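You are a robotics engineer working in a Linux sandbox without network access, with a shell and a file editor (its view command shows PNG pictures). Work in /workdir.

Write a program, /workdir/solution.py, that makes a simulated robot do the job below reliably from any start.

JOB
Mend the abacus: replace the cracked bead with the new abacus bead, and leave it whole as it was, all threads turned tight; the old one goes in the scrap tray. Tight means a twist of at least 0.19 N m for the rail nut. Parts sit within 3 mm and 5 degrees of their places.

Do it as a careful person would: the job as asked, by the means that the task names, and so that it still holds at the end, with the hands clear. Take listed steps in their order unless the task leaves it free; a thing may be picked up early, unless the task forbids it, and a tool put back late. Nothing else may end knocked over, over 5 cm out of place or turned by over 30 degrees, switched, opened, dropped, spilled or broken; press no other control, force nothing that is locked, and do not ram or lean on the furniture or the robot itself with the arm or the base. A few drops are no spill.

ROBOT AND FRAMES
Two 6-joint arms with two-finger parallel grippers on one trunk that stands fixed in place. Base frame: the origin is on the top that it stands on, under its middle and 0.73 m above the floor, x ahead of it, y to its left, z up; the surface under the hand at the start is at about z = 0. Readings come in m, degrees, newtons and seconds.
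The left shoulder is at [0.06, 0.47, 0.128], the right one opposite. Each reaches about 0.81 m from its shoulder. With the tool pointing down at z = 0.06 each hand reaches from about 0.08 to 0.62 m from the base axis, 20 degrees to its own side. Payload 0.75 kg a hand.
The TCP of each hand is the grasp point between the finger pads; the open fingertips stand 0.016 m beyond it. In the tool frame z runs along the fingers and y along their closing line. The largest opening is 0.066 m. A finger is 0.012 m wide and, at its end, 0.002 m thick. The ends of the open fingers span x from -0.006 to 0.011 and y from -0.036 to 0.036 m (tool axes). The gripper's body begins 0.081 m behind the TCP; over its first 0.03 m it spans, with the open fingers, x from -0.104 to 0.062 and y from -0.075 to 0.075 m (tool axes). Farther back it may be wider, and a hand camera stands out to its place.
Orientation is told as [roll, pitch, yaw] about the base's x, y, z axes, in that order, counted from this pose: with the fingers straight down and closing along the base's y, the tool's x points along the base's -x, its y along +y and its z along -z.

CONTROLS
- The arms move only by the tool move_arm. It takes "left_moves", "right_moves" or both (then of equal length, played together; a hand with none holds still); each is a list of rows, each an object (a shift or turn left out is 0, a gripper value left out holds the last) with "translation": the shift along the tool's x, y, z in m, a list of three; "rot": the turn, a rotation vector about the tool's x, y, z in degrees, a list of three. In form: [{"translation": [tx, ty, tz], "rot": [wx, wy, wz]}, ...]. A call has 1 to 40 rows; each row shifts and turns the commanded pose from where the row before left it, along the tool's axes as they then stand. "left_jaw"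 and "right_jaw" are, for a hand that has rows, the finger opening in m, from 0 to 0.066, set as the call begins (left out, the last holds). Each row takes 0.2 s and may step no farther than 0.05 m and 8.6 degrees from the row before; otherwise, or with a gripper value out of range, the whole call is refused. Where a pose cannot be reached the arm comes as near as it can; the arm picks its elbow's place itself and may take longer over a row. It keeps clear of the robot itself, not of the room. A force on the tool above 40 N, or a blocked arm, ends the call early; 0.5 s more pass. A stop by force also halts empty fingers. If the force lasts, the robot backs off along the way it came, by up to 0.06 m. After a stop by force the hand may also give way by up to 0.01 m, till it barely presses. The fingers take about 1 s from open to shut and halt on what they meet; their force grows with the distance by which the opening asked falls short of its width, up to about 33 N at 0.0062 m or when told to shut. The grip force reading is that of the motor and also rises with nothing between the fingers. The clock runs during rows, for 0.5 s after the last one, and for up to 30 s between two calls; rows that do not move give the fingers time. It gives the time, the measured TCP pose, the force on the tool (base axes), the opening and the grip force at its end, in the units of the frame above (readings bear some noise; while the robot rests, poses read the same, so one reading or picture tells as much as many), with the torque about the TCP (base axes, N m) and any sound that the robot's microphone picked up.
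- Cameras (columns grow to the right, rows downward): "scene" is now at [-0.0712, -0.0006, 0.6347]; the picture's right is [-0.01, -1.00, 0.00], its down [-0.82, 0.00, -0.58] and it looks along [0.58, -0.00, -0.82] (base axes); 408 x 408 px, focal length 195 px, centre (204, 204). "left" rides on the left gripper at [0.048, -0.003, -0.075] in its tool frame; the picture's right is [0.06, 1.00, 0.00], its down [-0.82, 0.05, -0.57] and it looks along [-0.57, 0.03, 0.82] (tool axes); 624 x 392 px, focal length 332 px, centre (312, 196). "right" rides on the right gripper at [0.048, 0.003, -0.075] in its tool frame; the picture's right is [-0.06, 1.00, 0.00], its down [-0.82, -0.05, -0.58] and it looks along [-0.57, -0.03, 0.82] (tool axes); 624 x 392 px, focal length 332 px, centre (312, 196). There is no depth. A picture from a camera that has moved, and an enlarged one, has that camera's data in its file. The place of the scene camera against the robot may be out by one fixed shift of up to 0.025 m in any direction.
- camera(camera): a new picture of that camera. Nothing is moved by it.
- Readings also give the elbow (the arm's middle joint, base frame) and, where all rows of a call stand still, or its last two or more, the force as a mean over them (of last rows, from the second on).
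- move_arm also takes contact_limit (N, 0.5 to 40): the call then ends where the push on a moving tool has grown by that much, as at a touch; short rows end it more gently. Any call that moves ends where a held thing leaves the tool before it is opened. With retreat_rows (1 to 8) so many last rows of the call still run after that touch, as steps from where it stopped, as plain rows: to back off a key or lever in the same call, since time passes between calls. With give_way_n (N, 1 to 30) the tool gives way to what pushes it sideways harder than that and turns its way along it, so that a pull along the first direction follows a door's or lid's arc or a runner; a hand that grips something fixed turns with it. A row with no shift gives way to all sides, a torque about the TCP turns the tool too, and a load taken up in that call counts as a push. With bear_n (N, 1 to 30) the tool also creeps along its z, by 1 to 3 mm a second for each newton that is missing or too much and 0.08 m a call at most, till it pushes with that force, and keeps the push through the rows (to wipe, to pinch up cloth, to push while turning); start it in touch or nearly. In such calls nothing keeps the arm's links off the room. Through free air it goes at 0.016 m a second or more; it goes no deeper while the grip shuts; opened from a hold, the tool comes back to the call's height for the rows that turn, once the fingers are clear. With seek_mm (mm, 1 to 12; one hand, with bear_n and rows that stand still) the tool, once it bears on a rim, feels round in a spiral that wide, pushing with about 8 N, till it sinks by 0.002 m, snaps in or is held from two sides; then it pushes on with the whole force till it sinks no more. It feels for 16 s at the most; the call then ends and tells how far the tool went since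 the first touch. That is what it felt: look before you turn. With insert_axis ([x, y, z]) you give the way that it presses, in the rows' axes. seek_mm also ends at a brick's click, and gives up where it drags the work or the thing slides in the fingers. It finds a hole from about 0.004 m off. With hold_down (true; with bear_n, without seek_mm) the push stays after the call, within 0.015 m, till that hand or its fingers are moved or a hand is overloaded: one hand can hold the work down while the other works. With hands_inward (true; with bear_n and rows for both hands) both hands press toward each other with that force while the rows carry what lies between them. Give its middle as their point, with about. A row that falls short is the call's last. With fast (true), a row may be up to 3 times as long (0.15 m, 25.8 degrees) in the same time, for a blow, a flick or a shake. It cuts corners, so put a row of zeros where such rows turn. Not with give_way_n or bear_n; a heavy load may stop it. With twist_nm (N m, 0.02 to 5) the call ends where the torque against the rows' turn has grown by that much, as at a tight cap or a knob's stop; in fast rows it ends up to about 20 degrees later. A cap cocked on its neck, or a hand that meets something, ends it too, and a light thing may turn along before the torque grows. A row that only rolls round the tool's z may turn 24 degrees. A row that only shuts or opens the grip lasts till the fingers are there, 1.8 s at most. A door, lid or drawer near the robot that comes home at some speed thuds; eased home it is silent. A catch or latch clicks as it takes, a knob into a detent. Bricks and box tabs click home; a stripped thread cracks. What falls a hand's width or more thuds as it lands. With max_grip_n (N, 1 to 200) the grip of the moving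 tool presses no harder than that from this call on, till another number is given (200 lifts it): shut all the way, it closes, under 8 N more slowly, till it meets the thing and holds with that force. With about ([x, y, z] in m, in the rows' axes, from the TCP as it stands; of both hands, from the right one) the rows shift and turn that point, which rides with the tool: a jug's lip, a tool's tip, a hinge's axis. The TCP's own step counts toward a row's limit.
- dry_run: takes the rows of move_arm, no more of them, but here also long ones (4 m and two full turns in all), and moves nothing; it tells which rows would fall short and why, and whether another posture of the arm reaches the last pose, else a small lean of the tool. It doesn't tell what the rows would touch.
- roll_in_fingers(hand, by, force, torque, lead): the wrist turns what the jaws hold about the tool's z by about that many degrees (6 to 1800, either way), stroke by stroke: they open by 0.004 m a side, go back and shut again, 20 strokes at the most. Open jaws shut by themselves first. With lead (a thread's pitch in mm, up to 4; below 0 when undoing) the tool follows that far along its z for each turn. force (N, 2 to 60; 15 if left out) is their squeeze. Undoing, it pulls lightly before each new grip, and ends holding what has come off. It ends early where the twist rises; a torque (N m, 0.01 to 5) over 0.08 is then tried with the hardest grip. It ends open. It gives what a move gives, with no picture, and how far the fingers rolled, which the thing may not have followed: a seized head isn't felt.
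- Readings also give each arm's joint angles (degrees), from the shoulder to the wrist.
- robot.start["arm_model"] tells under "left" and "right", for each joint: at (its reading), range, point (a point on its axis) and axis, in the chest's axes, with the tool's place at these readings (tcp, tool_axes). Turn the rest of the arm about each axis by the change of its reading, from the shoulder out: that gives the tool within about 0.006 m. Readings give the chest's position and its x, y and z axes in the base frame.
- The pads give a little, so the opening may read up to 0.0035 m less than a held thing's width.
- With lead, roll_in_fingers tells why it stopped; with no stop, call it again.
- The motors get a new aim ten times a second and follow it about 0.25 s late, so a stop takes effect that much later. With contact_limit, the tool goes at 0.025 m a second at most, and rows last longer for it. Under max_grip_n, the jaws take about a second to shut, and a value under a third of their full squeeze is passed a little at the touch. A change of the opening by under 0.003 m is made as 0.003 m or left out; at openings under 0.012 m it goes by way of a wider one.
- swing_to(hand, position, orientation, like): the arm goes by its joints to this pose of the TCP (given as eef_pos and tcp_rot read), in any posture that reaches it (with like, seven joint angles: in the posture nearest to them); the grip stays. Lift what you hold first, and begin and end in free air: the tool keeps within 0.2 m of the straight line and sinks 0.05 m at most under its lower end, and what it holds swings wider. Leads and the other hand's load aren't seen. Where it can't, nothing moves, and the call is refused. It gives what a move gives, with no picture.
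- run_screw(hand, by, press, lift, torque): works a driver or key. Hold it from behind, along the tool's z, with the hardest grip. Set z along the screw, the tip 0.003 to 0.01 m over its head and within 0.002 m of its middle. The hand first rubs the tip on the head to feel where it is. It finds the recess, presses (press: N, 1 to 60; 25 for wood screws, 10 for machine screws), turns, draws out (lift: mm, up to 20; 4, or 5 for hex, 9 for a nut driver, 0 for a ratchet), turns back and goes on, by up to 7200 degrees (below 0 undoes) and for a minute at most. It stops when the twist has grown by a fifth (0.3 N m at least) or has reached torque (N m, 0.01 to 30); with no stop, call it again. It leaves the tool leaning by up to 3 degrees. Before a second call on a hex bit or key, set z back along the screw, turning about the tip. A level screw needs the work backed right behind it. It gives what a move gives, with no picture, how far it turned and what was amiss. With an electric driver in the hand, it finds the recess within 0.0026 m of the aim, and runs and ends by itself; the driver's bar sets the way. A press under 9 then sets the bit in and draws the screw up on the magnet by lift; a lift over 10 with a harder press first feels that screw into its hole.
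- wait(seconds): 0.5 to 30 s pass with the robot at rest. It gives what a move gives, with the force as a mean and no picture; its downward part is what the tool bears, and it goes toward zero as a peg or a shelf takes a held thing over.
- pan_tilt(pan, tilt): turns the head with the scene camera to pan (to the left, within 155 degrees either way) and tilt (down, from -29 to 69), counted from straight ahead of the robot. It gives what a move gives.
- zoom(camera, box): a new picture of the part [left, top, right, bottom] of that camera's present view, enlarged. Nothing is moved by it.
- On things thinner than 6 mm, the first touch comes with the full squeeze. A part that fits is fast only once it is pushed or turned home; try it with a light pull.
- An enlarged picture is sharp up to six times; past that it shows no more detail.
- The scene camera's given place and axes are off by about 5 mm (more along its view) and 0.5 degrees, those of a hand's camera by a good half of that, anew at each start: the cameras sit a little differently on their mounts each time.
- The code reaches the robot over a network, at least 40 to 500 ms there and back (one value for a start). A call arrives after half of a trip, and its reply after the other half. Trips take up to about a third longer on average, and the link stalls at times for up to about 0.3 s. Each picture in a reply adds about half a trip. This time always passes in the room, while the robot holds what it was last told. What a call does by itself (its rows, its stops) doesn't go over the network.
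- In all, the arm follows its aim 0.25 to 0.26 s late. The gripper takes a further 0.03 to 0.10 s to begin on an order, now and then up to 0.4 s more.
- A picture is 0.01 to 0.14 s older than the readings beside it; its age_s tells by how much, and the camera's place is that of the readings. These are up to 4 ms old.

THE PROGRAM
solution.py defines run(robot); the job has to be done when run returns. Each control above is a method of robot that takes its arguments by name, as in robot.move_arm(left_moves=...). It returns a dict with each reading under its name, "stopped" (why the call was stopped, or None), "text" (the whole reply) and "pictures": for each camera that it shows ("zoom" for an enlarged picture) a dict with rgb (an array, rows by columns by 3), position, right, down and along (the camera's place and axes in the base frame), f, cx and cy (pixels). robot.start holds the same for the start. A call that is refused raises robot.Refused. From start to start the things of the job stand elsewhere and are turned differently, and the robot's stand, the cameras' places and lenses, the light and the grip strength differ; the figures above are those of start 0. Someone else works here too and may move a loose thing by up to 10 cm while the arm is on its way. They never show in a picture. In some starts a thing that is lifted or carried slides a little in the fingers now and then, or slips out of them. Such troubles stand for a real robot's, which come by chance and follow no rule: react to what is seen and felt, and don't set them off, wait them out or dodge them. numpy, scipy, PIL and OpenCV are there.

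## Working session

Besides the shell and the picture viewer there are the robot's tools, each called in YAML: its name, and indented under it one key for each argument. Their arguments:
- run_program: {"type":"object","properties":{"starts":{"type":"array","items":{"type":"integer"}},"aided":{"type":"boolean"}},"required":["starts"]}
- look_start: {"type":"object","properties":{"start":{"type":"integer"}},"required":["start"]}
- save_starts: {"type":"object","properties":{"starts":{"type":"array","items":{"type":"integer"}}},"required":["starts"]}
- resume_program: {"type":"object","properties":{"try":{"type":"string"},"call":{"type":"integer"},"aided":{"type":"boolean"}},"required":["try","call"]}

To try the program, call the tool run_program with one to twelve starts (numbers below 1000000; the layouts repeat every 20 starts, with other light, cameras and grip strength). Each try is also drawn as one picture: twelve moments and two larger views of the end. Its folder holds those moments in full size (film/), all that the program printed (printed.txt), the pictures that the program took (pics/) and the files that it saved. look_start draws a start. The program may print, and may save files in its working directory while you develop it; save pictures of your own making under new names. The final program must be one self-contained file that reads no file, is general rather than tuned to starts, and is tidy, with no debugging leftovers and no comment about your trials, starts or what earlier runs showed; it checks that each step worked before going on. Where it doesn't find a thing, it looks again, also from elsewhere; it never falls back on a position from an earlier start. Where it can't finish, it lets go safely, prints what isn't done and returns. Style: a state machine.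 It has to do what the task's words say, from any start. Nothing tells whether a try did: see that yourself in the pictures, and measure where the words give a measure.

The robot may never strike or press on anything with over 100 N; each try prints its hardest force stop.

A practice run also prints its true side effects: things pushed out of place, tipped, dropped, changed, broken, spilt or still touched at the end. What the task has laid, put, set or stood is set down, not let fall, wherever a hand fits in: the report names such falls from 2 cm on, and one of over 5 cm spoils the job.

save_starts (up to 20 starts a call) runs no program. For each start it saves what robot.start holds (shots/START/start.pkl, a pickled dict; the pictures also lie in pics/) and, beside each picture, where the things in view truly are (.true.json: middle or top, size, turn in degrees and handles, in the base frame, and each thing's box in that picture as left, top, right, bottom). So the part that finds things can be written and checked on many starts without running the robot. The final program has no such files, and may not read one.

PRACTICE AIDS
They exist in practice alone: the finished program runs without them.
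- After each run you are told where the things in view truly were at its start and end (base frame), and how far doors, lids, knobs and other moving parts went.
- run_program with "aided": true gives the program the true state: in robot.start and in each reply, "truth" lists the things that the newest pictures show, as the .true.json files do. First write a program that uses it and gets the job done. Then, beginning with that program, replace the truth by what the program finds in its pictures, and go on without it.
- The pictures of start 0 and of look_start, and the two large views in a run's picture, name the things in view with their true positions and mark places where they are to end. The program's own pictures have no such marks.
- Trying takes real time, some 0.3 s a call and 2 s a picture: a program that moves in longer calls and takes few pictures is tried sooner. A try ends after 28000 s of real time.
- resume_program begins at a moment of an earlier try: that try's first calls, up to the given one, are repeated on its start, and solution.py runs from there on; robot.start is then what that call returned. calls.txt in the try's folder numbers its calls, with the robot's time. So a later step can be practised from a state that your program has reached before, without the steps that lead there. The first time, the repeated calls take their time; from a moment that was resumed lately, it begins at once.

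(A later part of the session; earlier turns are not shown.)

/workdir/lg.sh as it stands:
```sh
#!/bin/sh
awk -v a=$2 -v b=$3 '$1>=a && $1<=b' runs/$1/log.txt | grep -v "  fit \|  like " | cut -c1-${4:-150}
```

```bash
cd /workdir && ./lg.sh 019_start44 662 726 150 | grep -v "sight"; echo; ./lg.sh 019_start5 549 566 150;  ./lg.sh 019_start5 386 418 150 | cut -c1-110
```

```text
 662.6     line [164. 157.  57.] miss [-2.14  1.54 -0.63] [-0.28  0.26  0.08]
 662.6     gauge True [ 0.1  -0.01 -0.08] [-0.06  0.37 -0.21]
 662.6 PUT_ON rail left
 666.9    travel left [253.  -1. 207.] yaw -90 lean 1 top 207 miss [-0.32 -1.93 -1.96]
 666.9     gauge True [0.12 0.   0.01] [-0.04  0.4  -0.19]
 669.5     line [285.  -1. 201.] miss [-1.49  0.35  0.39] [-0.03 -0.02 -0.1 ]
 669.5     gauge True [-0.    0.03  0.14] [-0.09  0.37 -0.19]
 674.5     settle False 5.0s [-1.31  0.74 -4.85] -> [-0.88 -0.55 -1.25] [-0.22 -0.26  0.06]
 676.1     line [285.  -1. 188.] miss [-0.3   0.55 -2.9 ] [0.38 0.38 0.16]
 681.2     slide True 5.1s [-0.3   0.55  1.1 ] -> [-0.7   0.56  3.26] [ 0.5   0.61 -0.18]
 681.2     gauge True [0.08 0.02 0.05] [-0.12  0.39 -0.2 ]
 681.2     on_frame None belief [  1.14   0.62 171.01]
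 684.0     line [285.  -1. 165.] miss [-0.41 -0.16 -4.8 ] [ 0.66  0.67 -0.04]
 684.0     gauge True [0.53 0.01 0.02] [-0.05  0.27 -0.19]
 684.0     on_frame None belief [ -0.05   0.38 152.16]
 687.1     line [285.  -1. 204.] miss [ 0.13 -0.22 -7.43] [0.92 0.47 0.04]
 687.1 PUT_ON rail left
 688.7     line [253.  -1. 208.] miss [ 1.73  1.62 -3.74] [1.01 0.34 0.19]
 688.7     gauge True [0.12 0.01 0.  ] [-0.04  0.42 -0.19]
 691.3     line [285.  -1. 201.] miss [-1.41 -1.6  -4.22] [ 0.15  0.25 -0.11]
 691.3     gauge True [-0.01  0.03  0.15] [-0.12  0.37 -0.19]
 698.1     settle True 6.8s [-1.15 -0.87 -9.44] -> [-0.18 -0.47 -0.61] [ 0.57 -0.14 -0.01]
 699.6     line [285.  -1. 188.] miss [-0.85  0.58 -4.34] [ 0.48  0.38 -0.05]
 700.6     slide True 1.0s [-0.85  0.58 -0.34] -> [-0.13  0.55  3.94] [ 0.19  0.29 -0.11]
 700.6     gauge True [0.12 0.04 0.07] [-0.18  0.86 -0.21]
 700.6     on_frame None belief [  0.8    0.08 170.59]
 703.4     line [285.  -1. 165.] miss [-1.1   0.22 -7.78] [ 0.97  0.51 -0.12]
 703.4     gauge True [0.3  0.04 0.04] [-0.18  1.85 -0.22]
 703.4     on_frame None belief [  0.48   1.26 154.66]
 706.5     line [285.  -0. 204.] miss [ 0.15  0.76 -7.79] [1.09 0.49 0.22]
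 706.5 PUT_ON rail left
 708.1     line [253.  -0. 208.] miss [-0.01  1.8  -3.52] [ 0.71  0.46 -0.  ]
 708.1     gauge True [ 0.35  0.02 -0.01] [-0.1   1.85 -0.21]
 710.7     line [285.  -0. 201.] miss [ 0.64 -1.96 -3.14] [0.36 0.03 0.21]
 710.7     gauge True [0.27 0.03 0.05] [-0.13  1.85 -0.22]
 712.4     settle False 1.7s [ 0.9  -0.53 -7.91] -> [-0.84  0.92  0.38] [-0.61 -0.42 -0.13]
 713.9     line [285.  -0. 188.] miss [-0.86  0.31 -3.88] [ 0.29  0.42 -0.13]
 720.1     slide True 6.2s [-0.86  0.31  0.12] -> [ 0.91 -0.23  3.23] [-0.01  0.13 -0.09]
 720.1     gauge True [0.33 0.04 0.06] [-0.14  2.01 -0.18]
 720.1     on_frame None belief [  0.17  -0.81 171.13]
 722.8     line [285.  -0. 165.] miss [-0.43  0.03 -2.61] [0.21 0.17 0.02]
 722.8     gauge True [0.33 0.03 0.02] [-0.14  2.05 -0.19]
 722.8     on_frame None belief [  0.21   0.4  150.1 ]

 550.5     line [407. 364.  58.] miss [-0.36  0.33  1.08] [-0.09 -0.48 -0.  ]
 550.5     gauge True [ 0.21 -0.   -1.1 ] [-0.19  0.86  0.01]
 550.5 PUT_ON bead left
 556.2    travel left [326. 136. 191.] yaw -90 lean 3 top 215 miss [ 1.66  1.94 -2.66]
 556.2     gauge True [-0.71  0.1  -0.2 ] [ 0.08 -5.13  0.01]
 556.2     sight True [325.58 153.16] 269.97
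 558.0     line [325. 151. 184.] miss [-1.34 -1.54  1.86] [ 0.02 -0.   -0.58]
 558.0     gauge True [0.66 0.1  3.67] [-0.08 11.25  0.04]
 558.0 SET_DOWN bead left
 563.2    travel left [212. 162.  61.] yaw -90 lean 13 top 215 miss [1.14 3.52 1.12]
 563.2     gauge True [0.52 0.02 0.63] [-0.21  1.62  0.06]
 563.2 PUT_ON bead left
 387.6     line [326. 151. 188.] miss [-0.31  0.6   1.19] [-0.3  -0.01 -0.2 ]
 387.6     gauge True [ 1.07 -0.01  0.12] [ 0.05  0.11 -0.  ]
 387.6 SCRAP cracked bead left
 392.3    travel left [251. -66. 124.] yaw -114 lean 3 top 215 miss [ 0.96  3.44 -2.1 ]
 398.5    travel left [280. -13. 230.] yaw 60 lean 17 top 230 miss [-1.08 -0.31  0.07]
 398.5     scan v064 tray None [('near rail nut', array([324.95, 367.23])), ('far rail nut', array([452.26, 12
 403.2    travel left [250. 420. 320.] yaw -17 lean 0 top 320 miss [ 3.79  2.03 -1.55]
 403.2     scan v067 tray [227.8  -54.93] [('near rail nut', array([324.95, 367.23])), ('far rail nut', array(
 403.2     scan v067 tray [227.8  -54.93] [('near rail nut', array([324.95, 367.23])), ('far rail nut', array(
 403.2     scan v067 tray [227.8  -54.93] [('near rail nut', array([324.95, 367.23])), ('far rail nut', array(
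 403.2 SCRAP cracked bead left
 409.6    travel left [227. -58. 124.] yaw -114 lean 1 top 311 miss [-6.58 -1.65  0.88]
 412.0     line [227. -58.  59.] miss [-1.67  0.13  0.42] [0.16 0.   0.06]
 412.0     settle True 0.0s [-1.67  0.13  0.42] -> [-1.67  0.13  0.42] [0.16 0.   0.06]
 413.7     line [227. -58.  24.] miss [-0.9   1.21 -1.78] [ 0.13 -0.11  0.13]
 416.8     line [227. -58.  84.] miss [0.38 0.9  2.46] [-0.54 -0.31 -0.18]
 418.0     in_tray True
 418.0 PICK_UP new bead left
```

```bash
cd /workdir && ./lg.sh 019_start48 742 776 150 | grep -v "sight"; echo; ./lg.sh 019_start58 556 592 150 | grep -v sight; echo; ./lg.sh 019_start47 621 639 150; grep -h "gauge" runs/019_start*/log.txt | grep -c False
```

```text
 742.4     line [389.  77.  58.] miss [ 0.94 -1.32  7.11] [-0.51 -0.16  0.02]
 742.4     gauge True [2.07 0.02 0.03] [-0.05  1.05  0.  ]
 742.4 PUT_ON far rail nut left
 750.0    travel left [219.   6. 208.] yaw 180 lean 1 top 215 miss [ 1.35 -0.18  7.69]
 750.0     gauge True [ 3.25 -0.01 -1.4 ] [ 0.06  2.97 -0.  ]
 751.5     line [233.   5. 199.] miss [-0.89 -0.57 -3.18] [ 0.53  0.16 -0.07]
 751.5     gauge True [ 3.2  -0.02 -1.34] [ 0.13  2.87 -0.  ]
 754.4     settle True 2.9s [-1.7  -0.82 -8.2 ] -> [-0.75 -0.34 -0.14] [-0.03 -0.17  0.14]
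 755.6     line [233.   5. 186.] miss [-2.1   0.05 -3.67] [ 0.44  0.45 -0.09]
 765.3     slide False 9.7s [-2.1   0.05  0.33] -> [0.4  0.04 2.59] [0.42 0.85 0.2 ]
 766.5     line [233.   5. 202.] miss [ 1.45 -0.22  2.06] [0.15 0.15 0.24]
 766.5 PUT_ON far rail nut left
 767.6     line [218.   5. 206.] miss [ 0.51 -0.54  4.85] [-0.36 -0.07  0.24]
 767.6     gauge True [ 3.33 -0.1  -1.48] [ 0.27  3.14 -0.01]
 769.1     line [233.   5. 199.] miss [ 0.12 -0.2   0.82] [-0.34 -0.11  0.06]
 769.1     gauge True [ 3.61 -0.07 -1.8 ] [ 0.28  3.54 -0.01]
 771.2     settle True 2.1s [-0.93 -0.77 -4.61] -> [-0.12 -0.89  1.39] [-0.64  0.18  0.07]
 772.4     line [233.   5. 186.] miss [ 0.67 -0.65 -3.41] [-0.03 -0.09  0.02]
 773.2     slide True 0.8s [ 0.67 -0.65  0.59] -> [0.48 0.85 3.38] [ 0.37 -0.08  0.09]
 773.2     gauge True [ 3.16 -0.03 -1.27] [ 0.21  2.8  -0.01]
 773.2     on_frame (array([ 96.23,  -0.22, 169.78]), array([169.78, 169.78])) belief [ 96.36  -0.19 170.03]
 774.6     line [233.   5. 183.] miss [ 1.27  0.99 -2.16] [ 0.19 -0.12 -0.2 ]
 774.6     gauge True [ 3.45  0.   -1.23] [ 0.16  5.02 -0.  ]
 774.6     on_frame (array([ 96.62,   0.04, 168.11]), array([168.11, 168.11])) belief [ 96.79  -0.39 168.23]

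 556.2     line [165. 221.  58.] miss [-0.11  1.05 -0.84] [-0.17  0.01  0.18]
 556.2     gauge True [-0.91  0.17  0.39] [-0.57  2.29  0.  ]
 556.2 PUT_ON near rail nut left
 562.4    travel left [278. 247. 208.] yaw 180 lean 2 top 215 miss [-0.01  0.69  0.25]
 562.4     gauge True [-0.68  0.09 -0.37] [-0.5  2.4 -0. ]
 564.1     line [293. 248. 200.] miss [-0.37  0.18  0.22] [0.   0.17 0.01]
 564.1     gauge True [-0.34  0.07 -0.72] [-0.45  2.9  -0.01]
 567.3     settle False 3.2s [-0.43 -0.5  -5.42] -> [-1.02  1.03  0.57] [-0.71 -0.65  0.66]
 568.6     line [292. 248. 187.] miss [-0.74  0.48 -2.87] [ 0.34  0.43 -0.62]
 579.2     slide False 10.6s [-0.74  0.48  1.13] -> [0.6  0.11 3.62] [0.51 0.33 0.16]
 580.7     line [292. 248. 203.] miss [-0.7  -1.08 -0.92] [-0.18  0.28 -0.18]
 580.7 PUT_ON near rail nut left
 581.8     line [277. 248. 207.] miss [-0.76 -1.95  0.02] [-0.05 -0.08 -0.81]
 581.8     gauge True [-0.61  0.06 -0.47] [-0.45  2.51 -0.  ]
 583.5     line [292. 248. 200.] miss [-0.4   1.68  0.34] [-0.17  0.2   0.69]
 583.5     gauge True [-0.63  0.07 -0.41] [-0.42  2.47 -0.  ]
 586.6     settle True 3.1s [-0.29  0.29 -4.38] -> [0.52 0.72 0.6 ] [-0.23 -0.14  0.39]
 587.9     line [292. 248. 187.] miss [-0.33  0.96 -0.67] [ 0.09  0.03 -0.03]
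 587.9     slide True 0.0s [-0.33  0.96  3.33] -> [-0.33  0.96  3.33] [ 0.09  0.03 -0.03]
 587.9     gauge True [-0.55  0.05 -0.47] [-0.37  2.6  -0.01]
 587.9     on_frame (array([-96.06,   0.49, 170.69]), array([170.69, 170.69])) belief [-95.83  -0.16 170.66]
 589.8     line [292. 248. 183.] miss [-0.5   1.63 -2.07] [0.44 0.12 0.04]
 589.8     gauge True [-0.4   0.04 -0.3 ] [-0.29  4.18 -0.01]
 589.8     on_frame (array([-95.41,   0.84, 168.44]), array([168.44, 168.44])) belief [-95.52   0.44 168.28]
 592.0 SCREW_ON near rail nut left
 592.0     stud True [0.45 0.42 5.1 ]

 621.6     line [339.  97. 204.] miss [ 1.15 -0.12  1.99] [-0.09 -0.31 -0.1 ]
 621.6 PICK_UP near rail nut left
 626.4    travel left [276. 319.  58.] yaw -60 lean 0 top 215 miss [-3.57 -0.53 -0.33]
 626.4     lying True [306.09 368.31   0.  ] yaw -0.3 tilt -0
 626.4 PICK_UP near rail nut left
 629.8    travel left [306. 366.  58.] yaw -90 lean 0 top 60 miss [0.09 0.87 0.28]
 629.8     lying True [318.24 388.11   0.  ] yaw -0.3 tilt -0
 629.8 PICK_UP near rail nut left
 632.3    travel left [318. 386.  58.] yaw -90 lean 0 top 60 miss [-1.91  0.14  0.14]
 632.3     lying True [318.31 388.15   0.  ] yaw -0.3 tilt -0
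 634.4     line [318. 386.  32.] miss [ 0.82 -0.68  1.06] [-0.12 -0.14 -0.05]
 634.4     settle True 0.0s [ 0.82 -0.68  1.06] -> [ 0.82 -0.68  1.06] [-0.12 -0.14 -0.05]
 634.4     lying True [318.22 387.91   0.  ] yaw -0.3 tilt 0
 636.0     line [318. 386.  18.] miss [ 0.48  0.89 -0.55] [-0.11 -0.13 -0.05]
 636.0     settle True 0.0s [ 0.48  0.89 -0.55] -> [ 0.48  0.89 -0.55] [-0.11 -0.13 -0.05]
 637.7     shut () w 0.0228 z 18.0
37
```

```bash
cd /workdir && for d in runs/019_start*; do awk -v d=${d##*start} '/^ *[0-9.]+ [A-Z_]+ /{st=$2" "$3" "$4} /gauge False/{print d, $1, st}' $d/log.txt; done | awk '{k=$3" "$4" "$5; c[k]=c[k]" "$1"@"$2} END{for(k in c) print k":"c[k]}'; for d in runs/019_start*; do awk -v d=${d##*start} '/^ *[0-9.]+ [A-Z_]+ /{st=$2" "$3" "$4} /on_frame None|sight False|stud False|lying False/{print d, $1, st, $2}' $d/log.txt; done | awk '{k=$3" "$4" "$5" "$6; c[k]=c[k]" "$1"@"$2} END{for(k in c) print k":"c[k]}'
```

```text
PUT_ON new bead: 40@492.5 41@553.7 41@595.3 44@558.0 46@452.9 47@475.8 48@455.1 5@500.0 50@558.9 51@437.5 52@487.0 53@549.2 58@439.6
PUT_ON bead left: 40@528.1 40@559.5 41@668.9 41@713.9 44@597.7 44@640.8 46@482.3 46@515.6 47@534.2 47@584.4 48@483.3 48@539.7 5@532.9 5@575.3 50@590.9 50@622.8 51@493.8 51@522.2 52@517.8 52@545.0 53@583.7 53@618.8 58@473.2 58@503.5
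PUT_ON rail left on_frame: 40@591.1 40@593.6 41@743.9 41@746.6 44@681.2 44@684.0 44@700.6 44@703.4 44@720.1 44@722.8 46@547.1 46@549.2 47@615.5 47@617.6 48@572.1 48@574.3 5@613.8 5@616.2 50@652.5 50@654.9 51@553.2 51@555.2 52@579.2 52@581.6 53@651.9 53@654.7 58@537.1 58@539.3
PUT_ON new bead on_frame: 40@492.5 41@595.3 44@558.0 46@452.9 47@475.8 48@455.1 5@500.0 50@558.9 51@437.5 52@487.0 53@549.2 58@439.6
PUT_ON bead left on_frame: 40@528.1 40@559.5 41@668.9 41@713.9 44@597.7 44@640.8 46@482.3 46@515.6 47@534.2 47@584.4 48@483.3 48@539.7 5@532.9 5@575.3 50@590.9 50@622.8 51@493.8 51@522.2 52@517.8 52@545.0 53@583.7 53@618.8 58@473.2 58@503.5
PICK_UP near rail lying: 46@557.3
```

```bash
cd /workdir && awk '$1>=482 && $1<=497' runs/019_start40/log.txt | cut -c1-140;  awk '$1>=589 && $1<=597' runs/019_start40/log.txt | cut -c1-140
```

```text
 482.0    travel left [336.  85. 191.] yaw -90 lean 2 top 215 miss [-0.96  1.09  3.85]
 482.0       fit v075 n6 0.86 37 [ 0.06 -0.01 -0.1 ] [ 0.01 -0.03  0.  ]
 482.0       like 0.87
 482.0     gauge True [ 1.23  0.01 -0.98] [-0.14  0.06  0.  ]
 482.0       fit v075 n153 0.70 118 [ 0.29 -0.03 -0.67] [0.07 0.05 0.1 ]
 482.0       fit v075 n153 0.70 117 [ 0.31 -0.03 -0.75] [0.07 0.02 0.1 ]
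 482.0     sight True [336.09 103.34] 269.89
 484.2     line [336. 100. 184.] miss [0.55 0.66 0.8 ] [-0.09 -0.14 -0.05]
 484.2       fit v076 n6 0.84 47 [-0.07  0.01  0.1 ] [0.09 0.01 0.  ]
 484.2       like 0.89
 484.2     gauge True [ 1.3   0.03 -1.08] [-0.22  0.07  0.01]
 485.8     settle True 1.6s [ 0.17  0.17 -4.21] -> [ 0.28 -0.44 -0.34] [-0.11  0.14  0.01]
 487.1     line [336. 100. 171.] miss [ 0.23  0.76 -3.85] [0.3  0.26 0.  ]
 488.1     slide True 1.0s [0.23 0.76 0.15] -> [ 0.77 -0.33  3.72] [0.1  0.15 0.05]
 488.1       fit v077 n6 0.82 40 [-0.05 -0.01  0.11] [-0.05 -0.05 -0.  ]
 488.1       like 0.88
 488.1     gauge True [ 1.34  0.01 -1.19] [-0.17  0.03  0.01]
 488.1       fit v077 n153 0.77 157 [-0.32 -0.37 -0.15] [ 0.13 -0.05 -0.06]
 488.1     on_frame (array([ -0.02,  -0.54, 154.61]), array([154.61, 154.61])) belief [ -0.33  -0.86 154.46]
 492.5     line [336. 100. 100.] miss [ 0.45 -0.29 -3.39] [0.54 0.38 0.37]
 492.5       fit v078 n6 0.12 2 [ 1.28 -0.02  0.98] [-0.05 -0.13  0.  ]
 492.5       fit v078 n6 0.00 0 [-10.87  -0.86  -6.22] [ 0.26 -2.45 -0.  ]
 492.5       fit v078 n6 0.40 8 [ 6.39 -0.67  3.23] [ 0.03  6.86 -0.  ]
 492.5       fit v078 n6 0.20 4 [ 3.95  0.01 -0.61] [ 0.03  6.27 -0.  ]
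 492.5       fit v078 n6 0.31 8 [-2.61 -0.29  3.  ] [ 0.19 -3.01  0.  ]
 492.5     gauge False [ 1.34  0.01 -1.19] [-0.17  0.03  0.01]
 492.5     on_frame None belief [ 0.01 -0.31 87.26]
 497.0     line [336. 102. 190.] miss [-0.34 -1.94 -2.31] [-0.02  0.35 -0.65]
 497.0 PICK_UP bead left
 589.1     line [336. 101. 186.] miss [-0.68  0.95 -3.59] [-0.06  0.27  0.15]
 591.1     slide True 2.0s [-0.68  0.95  0.41] -> [ 0.59 -0.51  3.18] [-0.45 -0.04  0.07]
 591.1       fit v098 n7 0.83 151 [-0.09 -0.01  0.12] [-0.05  0.23  0.04]
 591.1       like 0.98
 591.1     gauge True [ 0.05  0.04 -1.15] [-0.33  0.37  0.11]
 591.1       fit v098 n171 0.00 0 [0. 0. 0.] [0. 0. 0.]
 591.1       fit v098 n171 0.00 0 [0. 0. 0.] [0. 0. 0.]
 591.1     on_frame None belief [ -0.67  -0.58 171.03]
 593.6     line [336. 101. 163.] miss [-0.21  0.3  -2.29] [-0.17  0.23  0.09]
 593.6       fit v099 n7 0.78 135 [-0.01  0.    0.  ] [-0.06  0.17  0.01]
 593.6       like 0.98
 593.6     gauge True [ 0.09  0.03 -1.15] [-0.26  0.55  0.1 ]
 593.6       fit v099 n171 0.93 14 [-0.09 -0.4  -0.16] [ 0.03  0.01 -0.03]
 593.6     on_frame None belief [  0.35   0.18 149.36]
 597.0     line [336. 100. 201.] miss [-0.65  0.24  1.22] [ 0.08  0.   -0.13]
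 597.0 PICK_UP near rail nut left
```

```bash
cd /workdir && for d in runs/019_start* runs/017_start*; do awk -v d=${d##*/} '/^ *[0-9.]+ [A-Z_]+ /{st=$2" "$3" "$4} /gauge True/{l=$0; gsub(/[][]/," ",l); n=split(l,a," "); if ((a[4]>4.5||a[4]<-4.5||a[6]>3||a[6]<-3||a[8]>6||a[8]<-6)) print d, st, $0}' $d/log.txt; done | cut -c1-150 | head -50; for d in runs/019_start* runs/017_start*; do grep -B6 "left the tool" $d/log.txt | grep -v "fit \|like \|sight" | tail -n 20 | sed "s/^/${d##*/} /" | cut -c1-130; done | grep -v "roll\|stud\|settle"
```

```text
019_start40 PICK_UP cracked bead  444.4     gauge True [ 5.11  0.15 -2.64] [-0.16  0.97  0.  ]
019_start41 PUT_ON bead left  623.1     gauge True [ 2.49 -0.23 -3.35] [-0.15 -4.44  0.01]
019_start41 PUT_ON bead left  626.3     gauge True [-2.45 -0.79  2.77] [ -0.25 -14.31   0.02]
019_start41 SET_DOWN bead left  632.8     gauge True [-1.88 -0.2   1.87] [ -0.32 -13.73   0.01]
019_start41 PICK_UP rail left  731.5     gauge True [ 5.23 -0.08 -0.47] [ 0.01  0.01 -0.12]
019_start44 PICK_UP new bead  509.4     gauge True [ 4.3   0.03 -0.45] [-0.08 20.18  0.02]
019_start44 SET_DOWN new bead  518.2     gauge True [ 4.4   0.06 -0.54] [-0.2  20.38  0.04]
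019_start44 PUT_ON near rail  762.5     gauge True [ 1.82 -0.04 -0.06] [ 0.18  6.33 -0.01]
019_start46 PICK_UP new bead  404.8     gauge True [-5.21  0.03 -0.05] [  0.06 -30.02   0.01]
019_start46 SET_DOWN new bead  412.5     gauge True [-5.2   0.03  0.01] [  0.02 -29.97   0.01]
019_start47 PICK_UP bead left  492.4     gauge True [-4.91  0.07 -3.24] [ 0.17  2.17 -0.01]
019_start47 PUT_ON bead left  496.9     gauge True [-5.01  0.02 -3.16] [ 0.43  1.99 -0.02]
019_start47 SET_DOWN bead left  501.8     gauge True [-4.87 -0.   -3.24] [ 0.5   2.25 -0.02]
019_start47 PICK_UP bead left  552.1     gauge True [-5.9   0.38 -3.28] [ 0.08 -0.74 -0.  ]
019_start47 SET_DOWN bead left  555.0     gauge True [-5.93  0.39 -3.28] [ 0.14 -0.82 -0.  ]
019_start48 PICK_UP bead left  499.8     gauge True [-4.89  0.3  -2.6 ] [ 0.05 -0.07 -0.  ]
019_start48 PUT_ON bead left  505.0     gauge True [-5.15  0.31 -2.32] [ 0.11 -0.16 -0.  ]
019_start48 SET_DOWN bead left  509.6     gauge True [-4.98  0.3  -2.49] [ 0.06  0.07 -0.  ]
019_start5 PICK_UP new bead  433.0     gauge True [-6.1   0.05  0.15] [ -0.41 -21.96  -0.06]
019_start5 SET_DOWN new bead  440.4     gauge True [-5.97  0.11  0.19] [ -0.72 -21.73  -0.11]
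019_start5 PUT_ON bead left  558.0     gauge True [0.66 0.1  3.67] [-0.08 11.25  0.04]
019_start50 LIFT_NUT far rail  366.6     gauge True [-6.45  0.38 -2.85] [-0.33  3.96  0.  ]
019_start50 SET_DOWN far rail  374.1     gauge True [-7.85  0.44 -2.54] [-0.34  3.55  0.  ]
019_start50 PICK_UP new bead  519.4     gauge True [ 3.63 -0.    2.27] [ 0.01  9.66 -0.  ]
019_start50 SET_DOWN new bead  528.6     gauge True [ 3.7  -0.01  2.28] [ 0.11  9.6  -0.01]
019_start51 PUT_ON far rail  748.9     gauge True [2.88 0.   0.32] [ 0.03  6.59 -0.01]
019_start52 PICK_UP new bead  444.0     gauge True [ 4.51  0.04 -0.76] [-0.26 29.77  0.08]
019_start52 SET_DOWN new bead  453.6     gauge True [ 4.71  0.07 -0.87] [-0.41 29.92  0.12]
019_start53 PICK_UP new bead  507.6     gauge True [ 0.54 -0.07 -0.99] [ 0.63 10.34 -0.07]
019_start53 SET_DOWN new bead  514.5     gauge True [ 0.55 -0.08 -1.02] [ 0.77 10.22 -0.09]
019_start53 PUT_ON far rail  852.1     gauge True [ 3.51 -0.02 -2.24] [-0.06  7.53 -0.02]
017_start12 SET_DOWN rail left  350.8     gauge True [0.6  0.02 5.04] [-0.06  0.6  -0.08]
017_start13 SET_DOWN bead left  364.0     gauge True [-6.67  0.01  1.32] [ 0.27  3.18 -0.01]
017_start13 PICK_UP new bead  460.6     gauge True [ 1.67 -0.09 -1.77] [ 0.54 11.19 -0.06]
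017_start13 SET_DOWN new bead  467.4     gauge True [ 1.84 -0.16 -1.9 ] [ 0.92 11.58 -0.11]
017_start14 SET_DOWN bead left  383.7     gauge True [-0.09 -0.05  3.36] [ 0.32  0.73 -0.01]
017_start14 PICK_UP new bead  454.8     gauge True [-3.64 -0.06  1.58] [  0.2  -20.42   0.03]
017_start14 SET_DOWN new bead  461.3     gauge True [-3.74 -0.06  1.6 ] [  0.2  -20.41   0.03]
017_start3 SET_DOWN bead left  317.1     gauge True [0.14 0.13 2.91] [ 0.5   7.29 -0.  ]
017_start3 PICK_UP new bead  445.5     gauge True [-0.71  0.07 -0.05] [-0.14 -9.73 -0.01]
017_start3 SET_DOWN new bead  449.8     gauge True [-0.75  0.08 -0.03] [-0.16 -9.82 -0.01]
017_start3 PICK_UP rail left  563.4     gauge True [-3.38  0.03  5.18] [0.03 0.38 0.18]
017_start3 SET_DOWN rail left  566.4     gauge True [-3.4   0.04  5.27] [-0.08  0.3   0.14]
017_start3 PUT_ON far rail  786.5     gauge True [ 2.27 -0.   -2.24] [ 0.36  6.77 -0.01]
017_start4 PICK_UP new bead  426.4     gauge True [ 4.33  0.05 -0.4 ] [-0.28 20.62  0.06]
017_start4 SET_DOWN new bead  434.7     gauge True [ 4.4   0.03 -0.47] [-0.2  20.8   0.04]
017_start7 LIFT_NUT far rail  315.9     gauge True [-0.38  0.23 -4.25] [ 0.6   0.68 -0.01]
017_start7 SET_DOWN far rail  323.0     gauge True [-0.42  0.11 -4.27] [ 1.22  0.58 -0.02]
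017_start9 PUT_ON bead right  587.3     gauge True [ 6.67  0.1  -1.32] [-0.43  1.33  0.01]
017_start9 PUT_ON near rail  680.2     gauge True [ 1.99 -0.04 -1.62] [0.03 6.26 0.02]
019_start46  714.0     shut () w 0.0243 z 17.8
019_start46  715.6     line [130. 237.  58.] miss [ 1.07  0.92 -0.85] [ 0.34 -0.21 -0.01]
019_start46  715.6     gauge True [ 0.14  0.03 -0.25] [ 0.    1.58 -0.  ]
019_start46  715.6 PUT_ON far rail nut left
019_start46  720.6    STOP stopped in row 17 (left hand): the held thing left the tool; the commanded pose is now the measured one
019_start50  328.7     shut (200,) w 0.0229 z 186.9
019_start50  331.1    STOP stopped in row 6 (left hand): the held thing left the tool; the commanded pose is now the measured one 
019_start51  449.7     lying True [213.04 304.75   0.  ] yaw -149.6 tilt 0
019_start51  451.1     line [215. 305.  18.] miss [ 0.1  -0.04 -0.04] [-0.09 -0.15  0.04]
019_start51  452.7     shut () w 0.0267 z 17.3
019_start51  454.5    STOP stopped in row 6 (left hand): the held thing left the tool; the commanded pose is now the measured one 
019_start51 --
019_start51  713.9     shut () w 0.0244 z 17.4
019_start51  715.7     line [150. 171.  58.] miss [-1.61  2.42 -1.83] [ 0.01  0.39 -0.07]
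019_start51  715.7     gauge True [ 1.32 -0.1  -0.71] [ 0.14  2.34 -0.  ]
019_start51  715.7 PUT_ON far rail nut left
019_start51  717.6    STOP stopped in row 4 (left hand): the held thing left the tool; the commanded pose is now the measured one 
019_start58  146.0     line [294. 247. 211.] miss [-0.64 -0.   -0.95] [ 0.2   0.17 -0.47]
019_start58  146.0 SET_DOWN near rail nut left
019_start58  152.0    travel left [164. 225.  58.] yaw -90 lean 3 top 215 miss [-0.46  0.51 -0.24]
019_start58  152.0     gauge True [-2.57 -0.03  0.33] [ 0.09  1.9  -0.01]
019_start58  154.5    STOP stopped in row 6 (left hand): the held thing left the tool; the commanded pose is now the measured one 
019_start58 --
019_start58  711.9     lying True [164.17 160.14   0.  ] yaw -89.5 tilt -0
019_start58  714.0     line [164. 158.  18.] miss [-0.96  0.02 -0.46] [ 0.26  0.39 -0.04]
019_start58  715.7     shut () w 0.0227 z 17.5
019_start58  717.5    STOP stopped in row 6 (left hand): the held thing left the tool; the commanded pose is now the measured one 
017_start0 --
017_start0 1546.0     shut (9,) w 0.0238 z 181.0
017_start0 1548.0    STOP stopped in row 6 (left hand): the held thing left the tool; the commanded pose is now the measured one w
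017_start0 --
017_start0 1565.8     line [339.  10. 186.] miss [ 1.08 -1.15 -2.16] [-0.26 -0.1  -0.09]
017_start0 1572.4     shut (9,) w 0.0241 z 182.4
017_start0 1575.8    STOP stopped in row 11 (left hand): the held thing left the tool; the commanded pose is now the measured one 
017_start0 --
017_start0 1600.4     line [339.   9. 186.] miss [ 0.65 -0.73  3.18] [-0.73 -0.26  0.28]
017_start0 1608.6     shut (9,) w 0.0241 z 182.3
017_start0 1612.8    STOP stopped in row 12 (left hand): the held thing left the tool; the commanded pose is now the measured one 
017_start13 --
017_start13 1418.2     line [305.  47. 187.] miss [ 0.64 -1.09 -1.31] [-0.37 -0.33  0.11]
017_start13 1424.5     shut (9,) w 0.0234 z 183.7
017_start13 1427.4    STOP stopped in row 9 (left hand): the held thing left the tool; the commanded pose is now the measured one 
017_start13 --
017_start13 1440.6     line [303.  47. 186.] miss [-0.32 -1.38  0.35] [-0.25 -0.39 -0.06]
017_start13 1446.2     shut (9,) w 0.0234 z 182.0
017_start13 1448.5    STOP stopped in row 9 (left hand): the held thing left the tool; the commanded pose is now the measured one 
017_start13 --
017_start13 1468.4     shut (9,) w 0.0237 z 185.9
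017_start13 1471.1    STOP stopped in row 9 (left hand): the held thing left the tool; the commanded pose is now the measured one 
017_start4 1457.1     line [284.  99. 187.] miss [-0.89  0.73 -0.36] [-0.02 -0.   -0.05]
017_start4 1464.6     shut (9,) w 0.0251 z 184.1
017_start4 1467.6    STOP stopped in row 9 (left hand): the held thing left the tool; the commanded pose is now the measured one w
017_start4 --
017_start4 1481.7     line [286.  99. 186.] miss [-0.01 -0.25 -1.61] [-0.25 -0.18 -0.04]
017_start4 1488.4     shut (9,) w 0.0251 z 185.4
017_start4 1490.9    STOP stopped in row 9 (left hand): the held thing left the tool; the commanded pose is now the measured one w
017_start4 --
017_start4 1505.1     line [285.  99. 187.] miss [-0.61 -0.1   1.35] [-0.16 -0.08 -0.22]
017_start4 1511.8     shut (9,) w 0.0251 z 183.8
017_start4 1515.4    STOP stopped in row 12 (left hand): the held thing left the tool; the commanded pose is now the measured one 
017_start5  127.2     gauge True [-2.02  0.01  0.24] [-0.14  2.18  0.  ]
017_start5  127.2     on_frame (array([-96.25,  -1.41, 179.85]), array([179.85, 179.85])) belief [-96.5   -2.38 180.1 ]
017_start5  128.8     line [327. 248. 211.] miss [ 1.85 -0.81 -0.15] [ 0.04 -0.08 -0.13]
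017_start5  128.8 SET_DOWN near rail nut left
017_start5  131.7    STOP stopped in row 8 (left hand): the held thing left the tool; the commanded pose is now the measured one w
```

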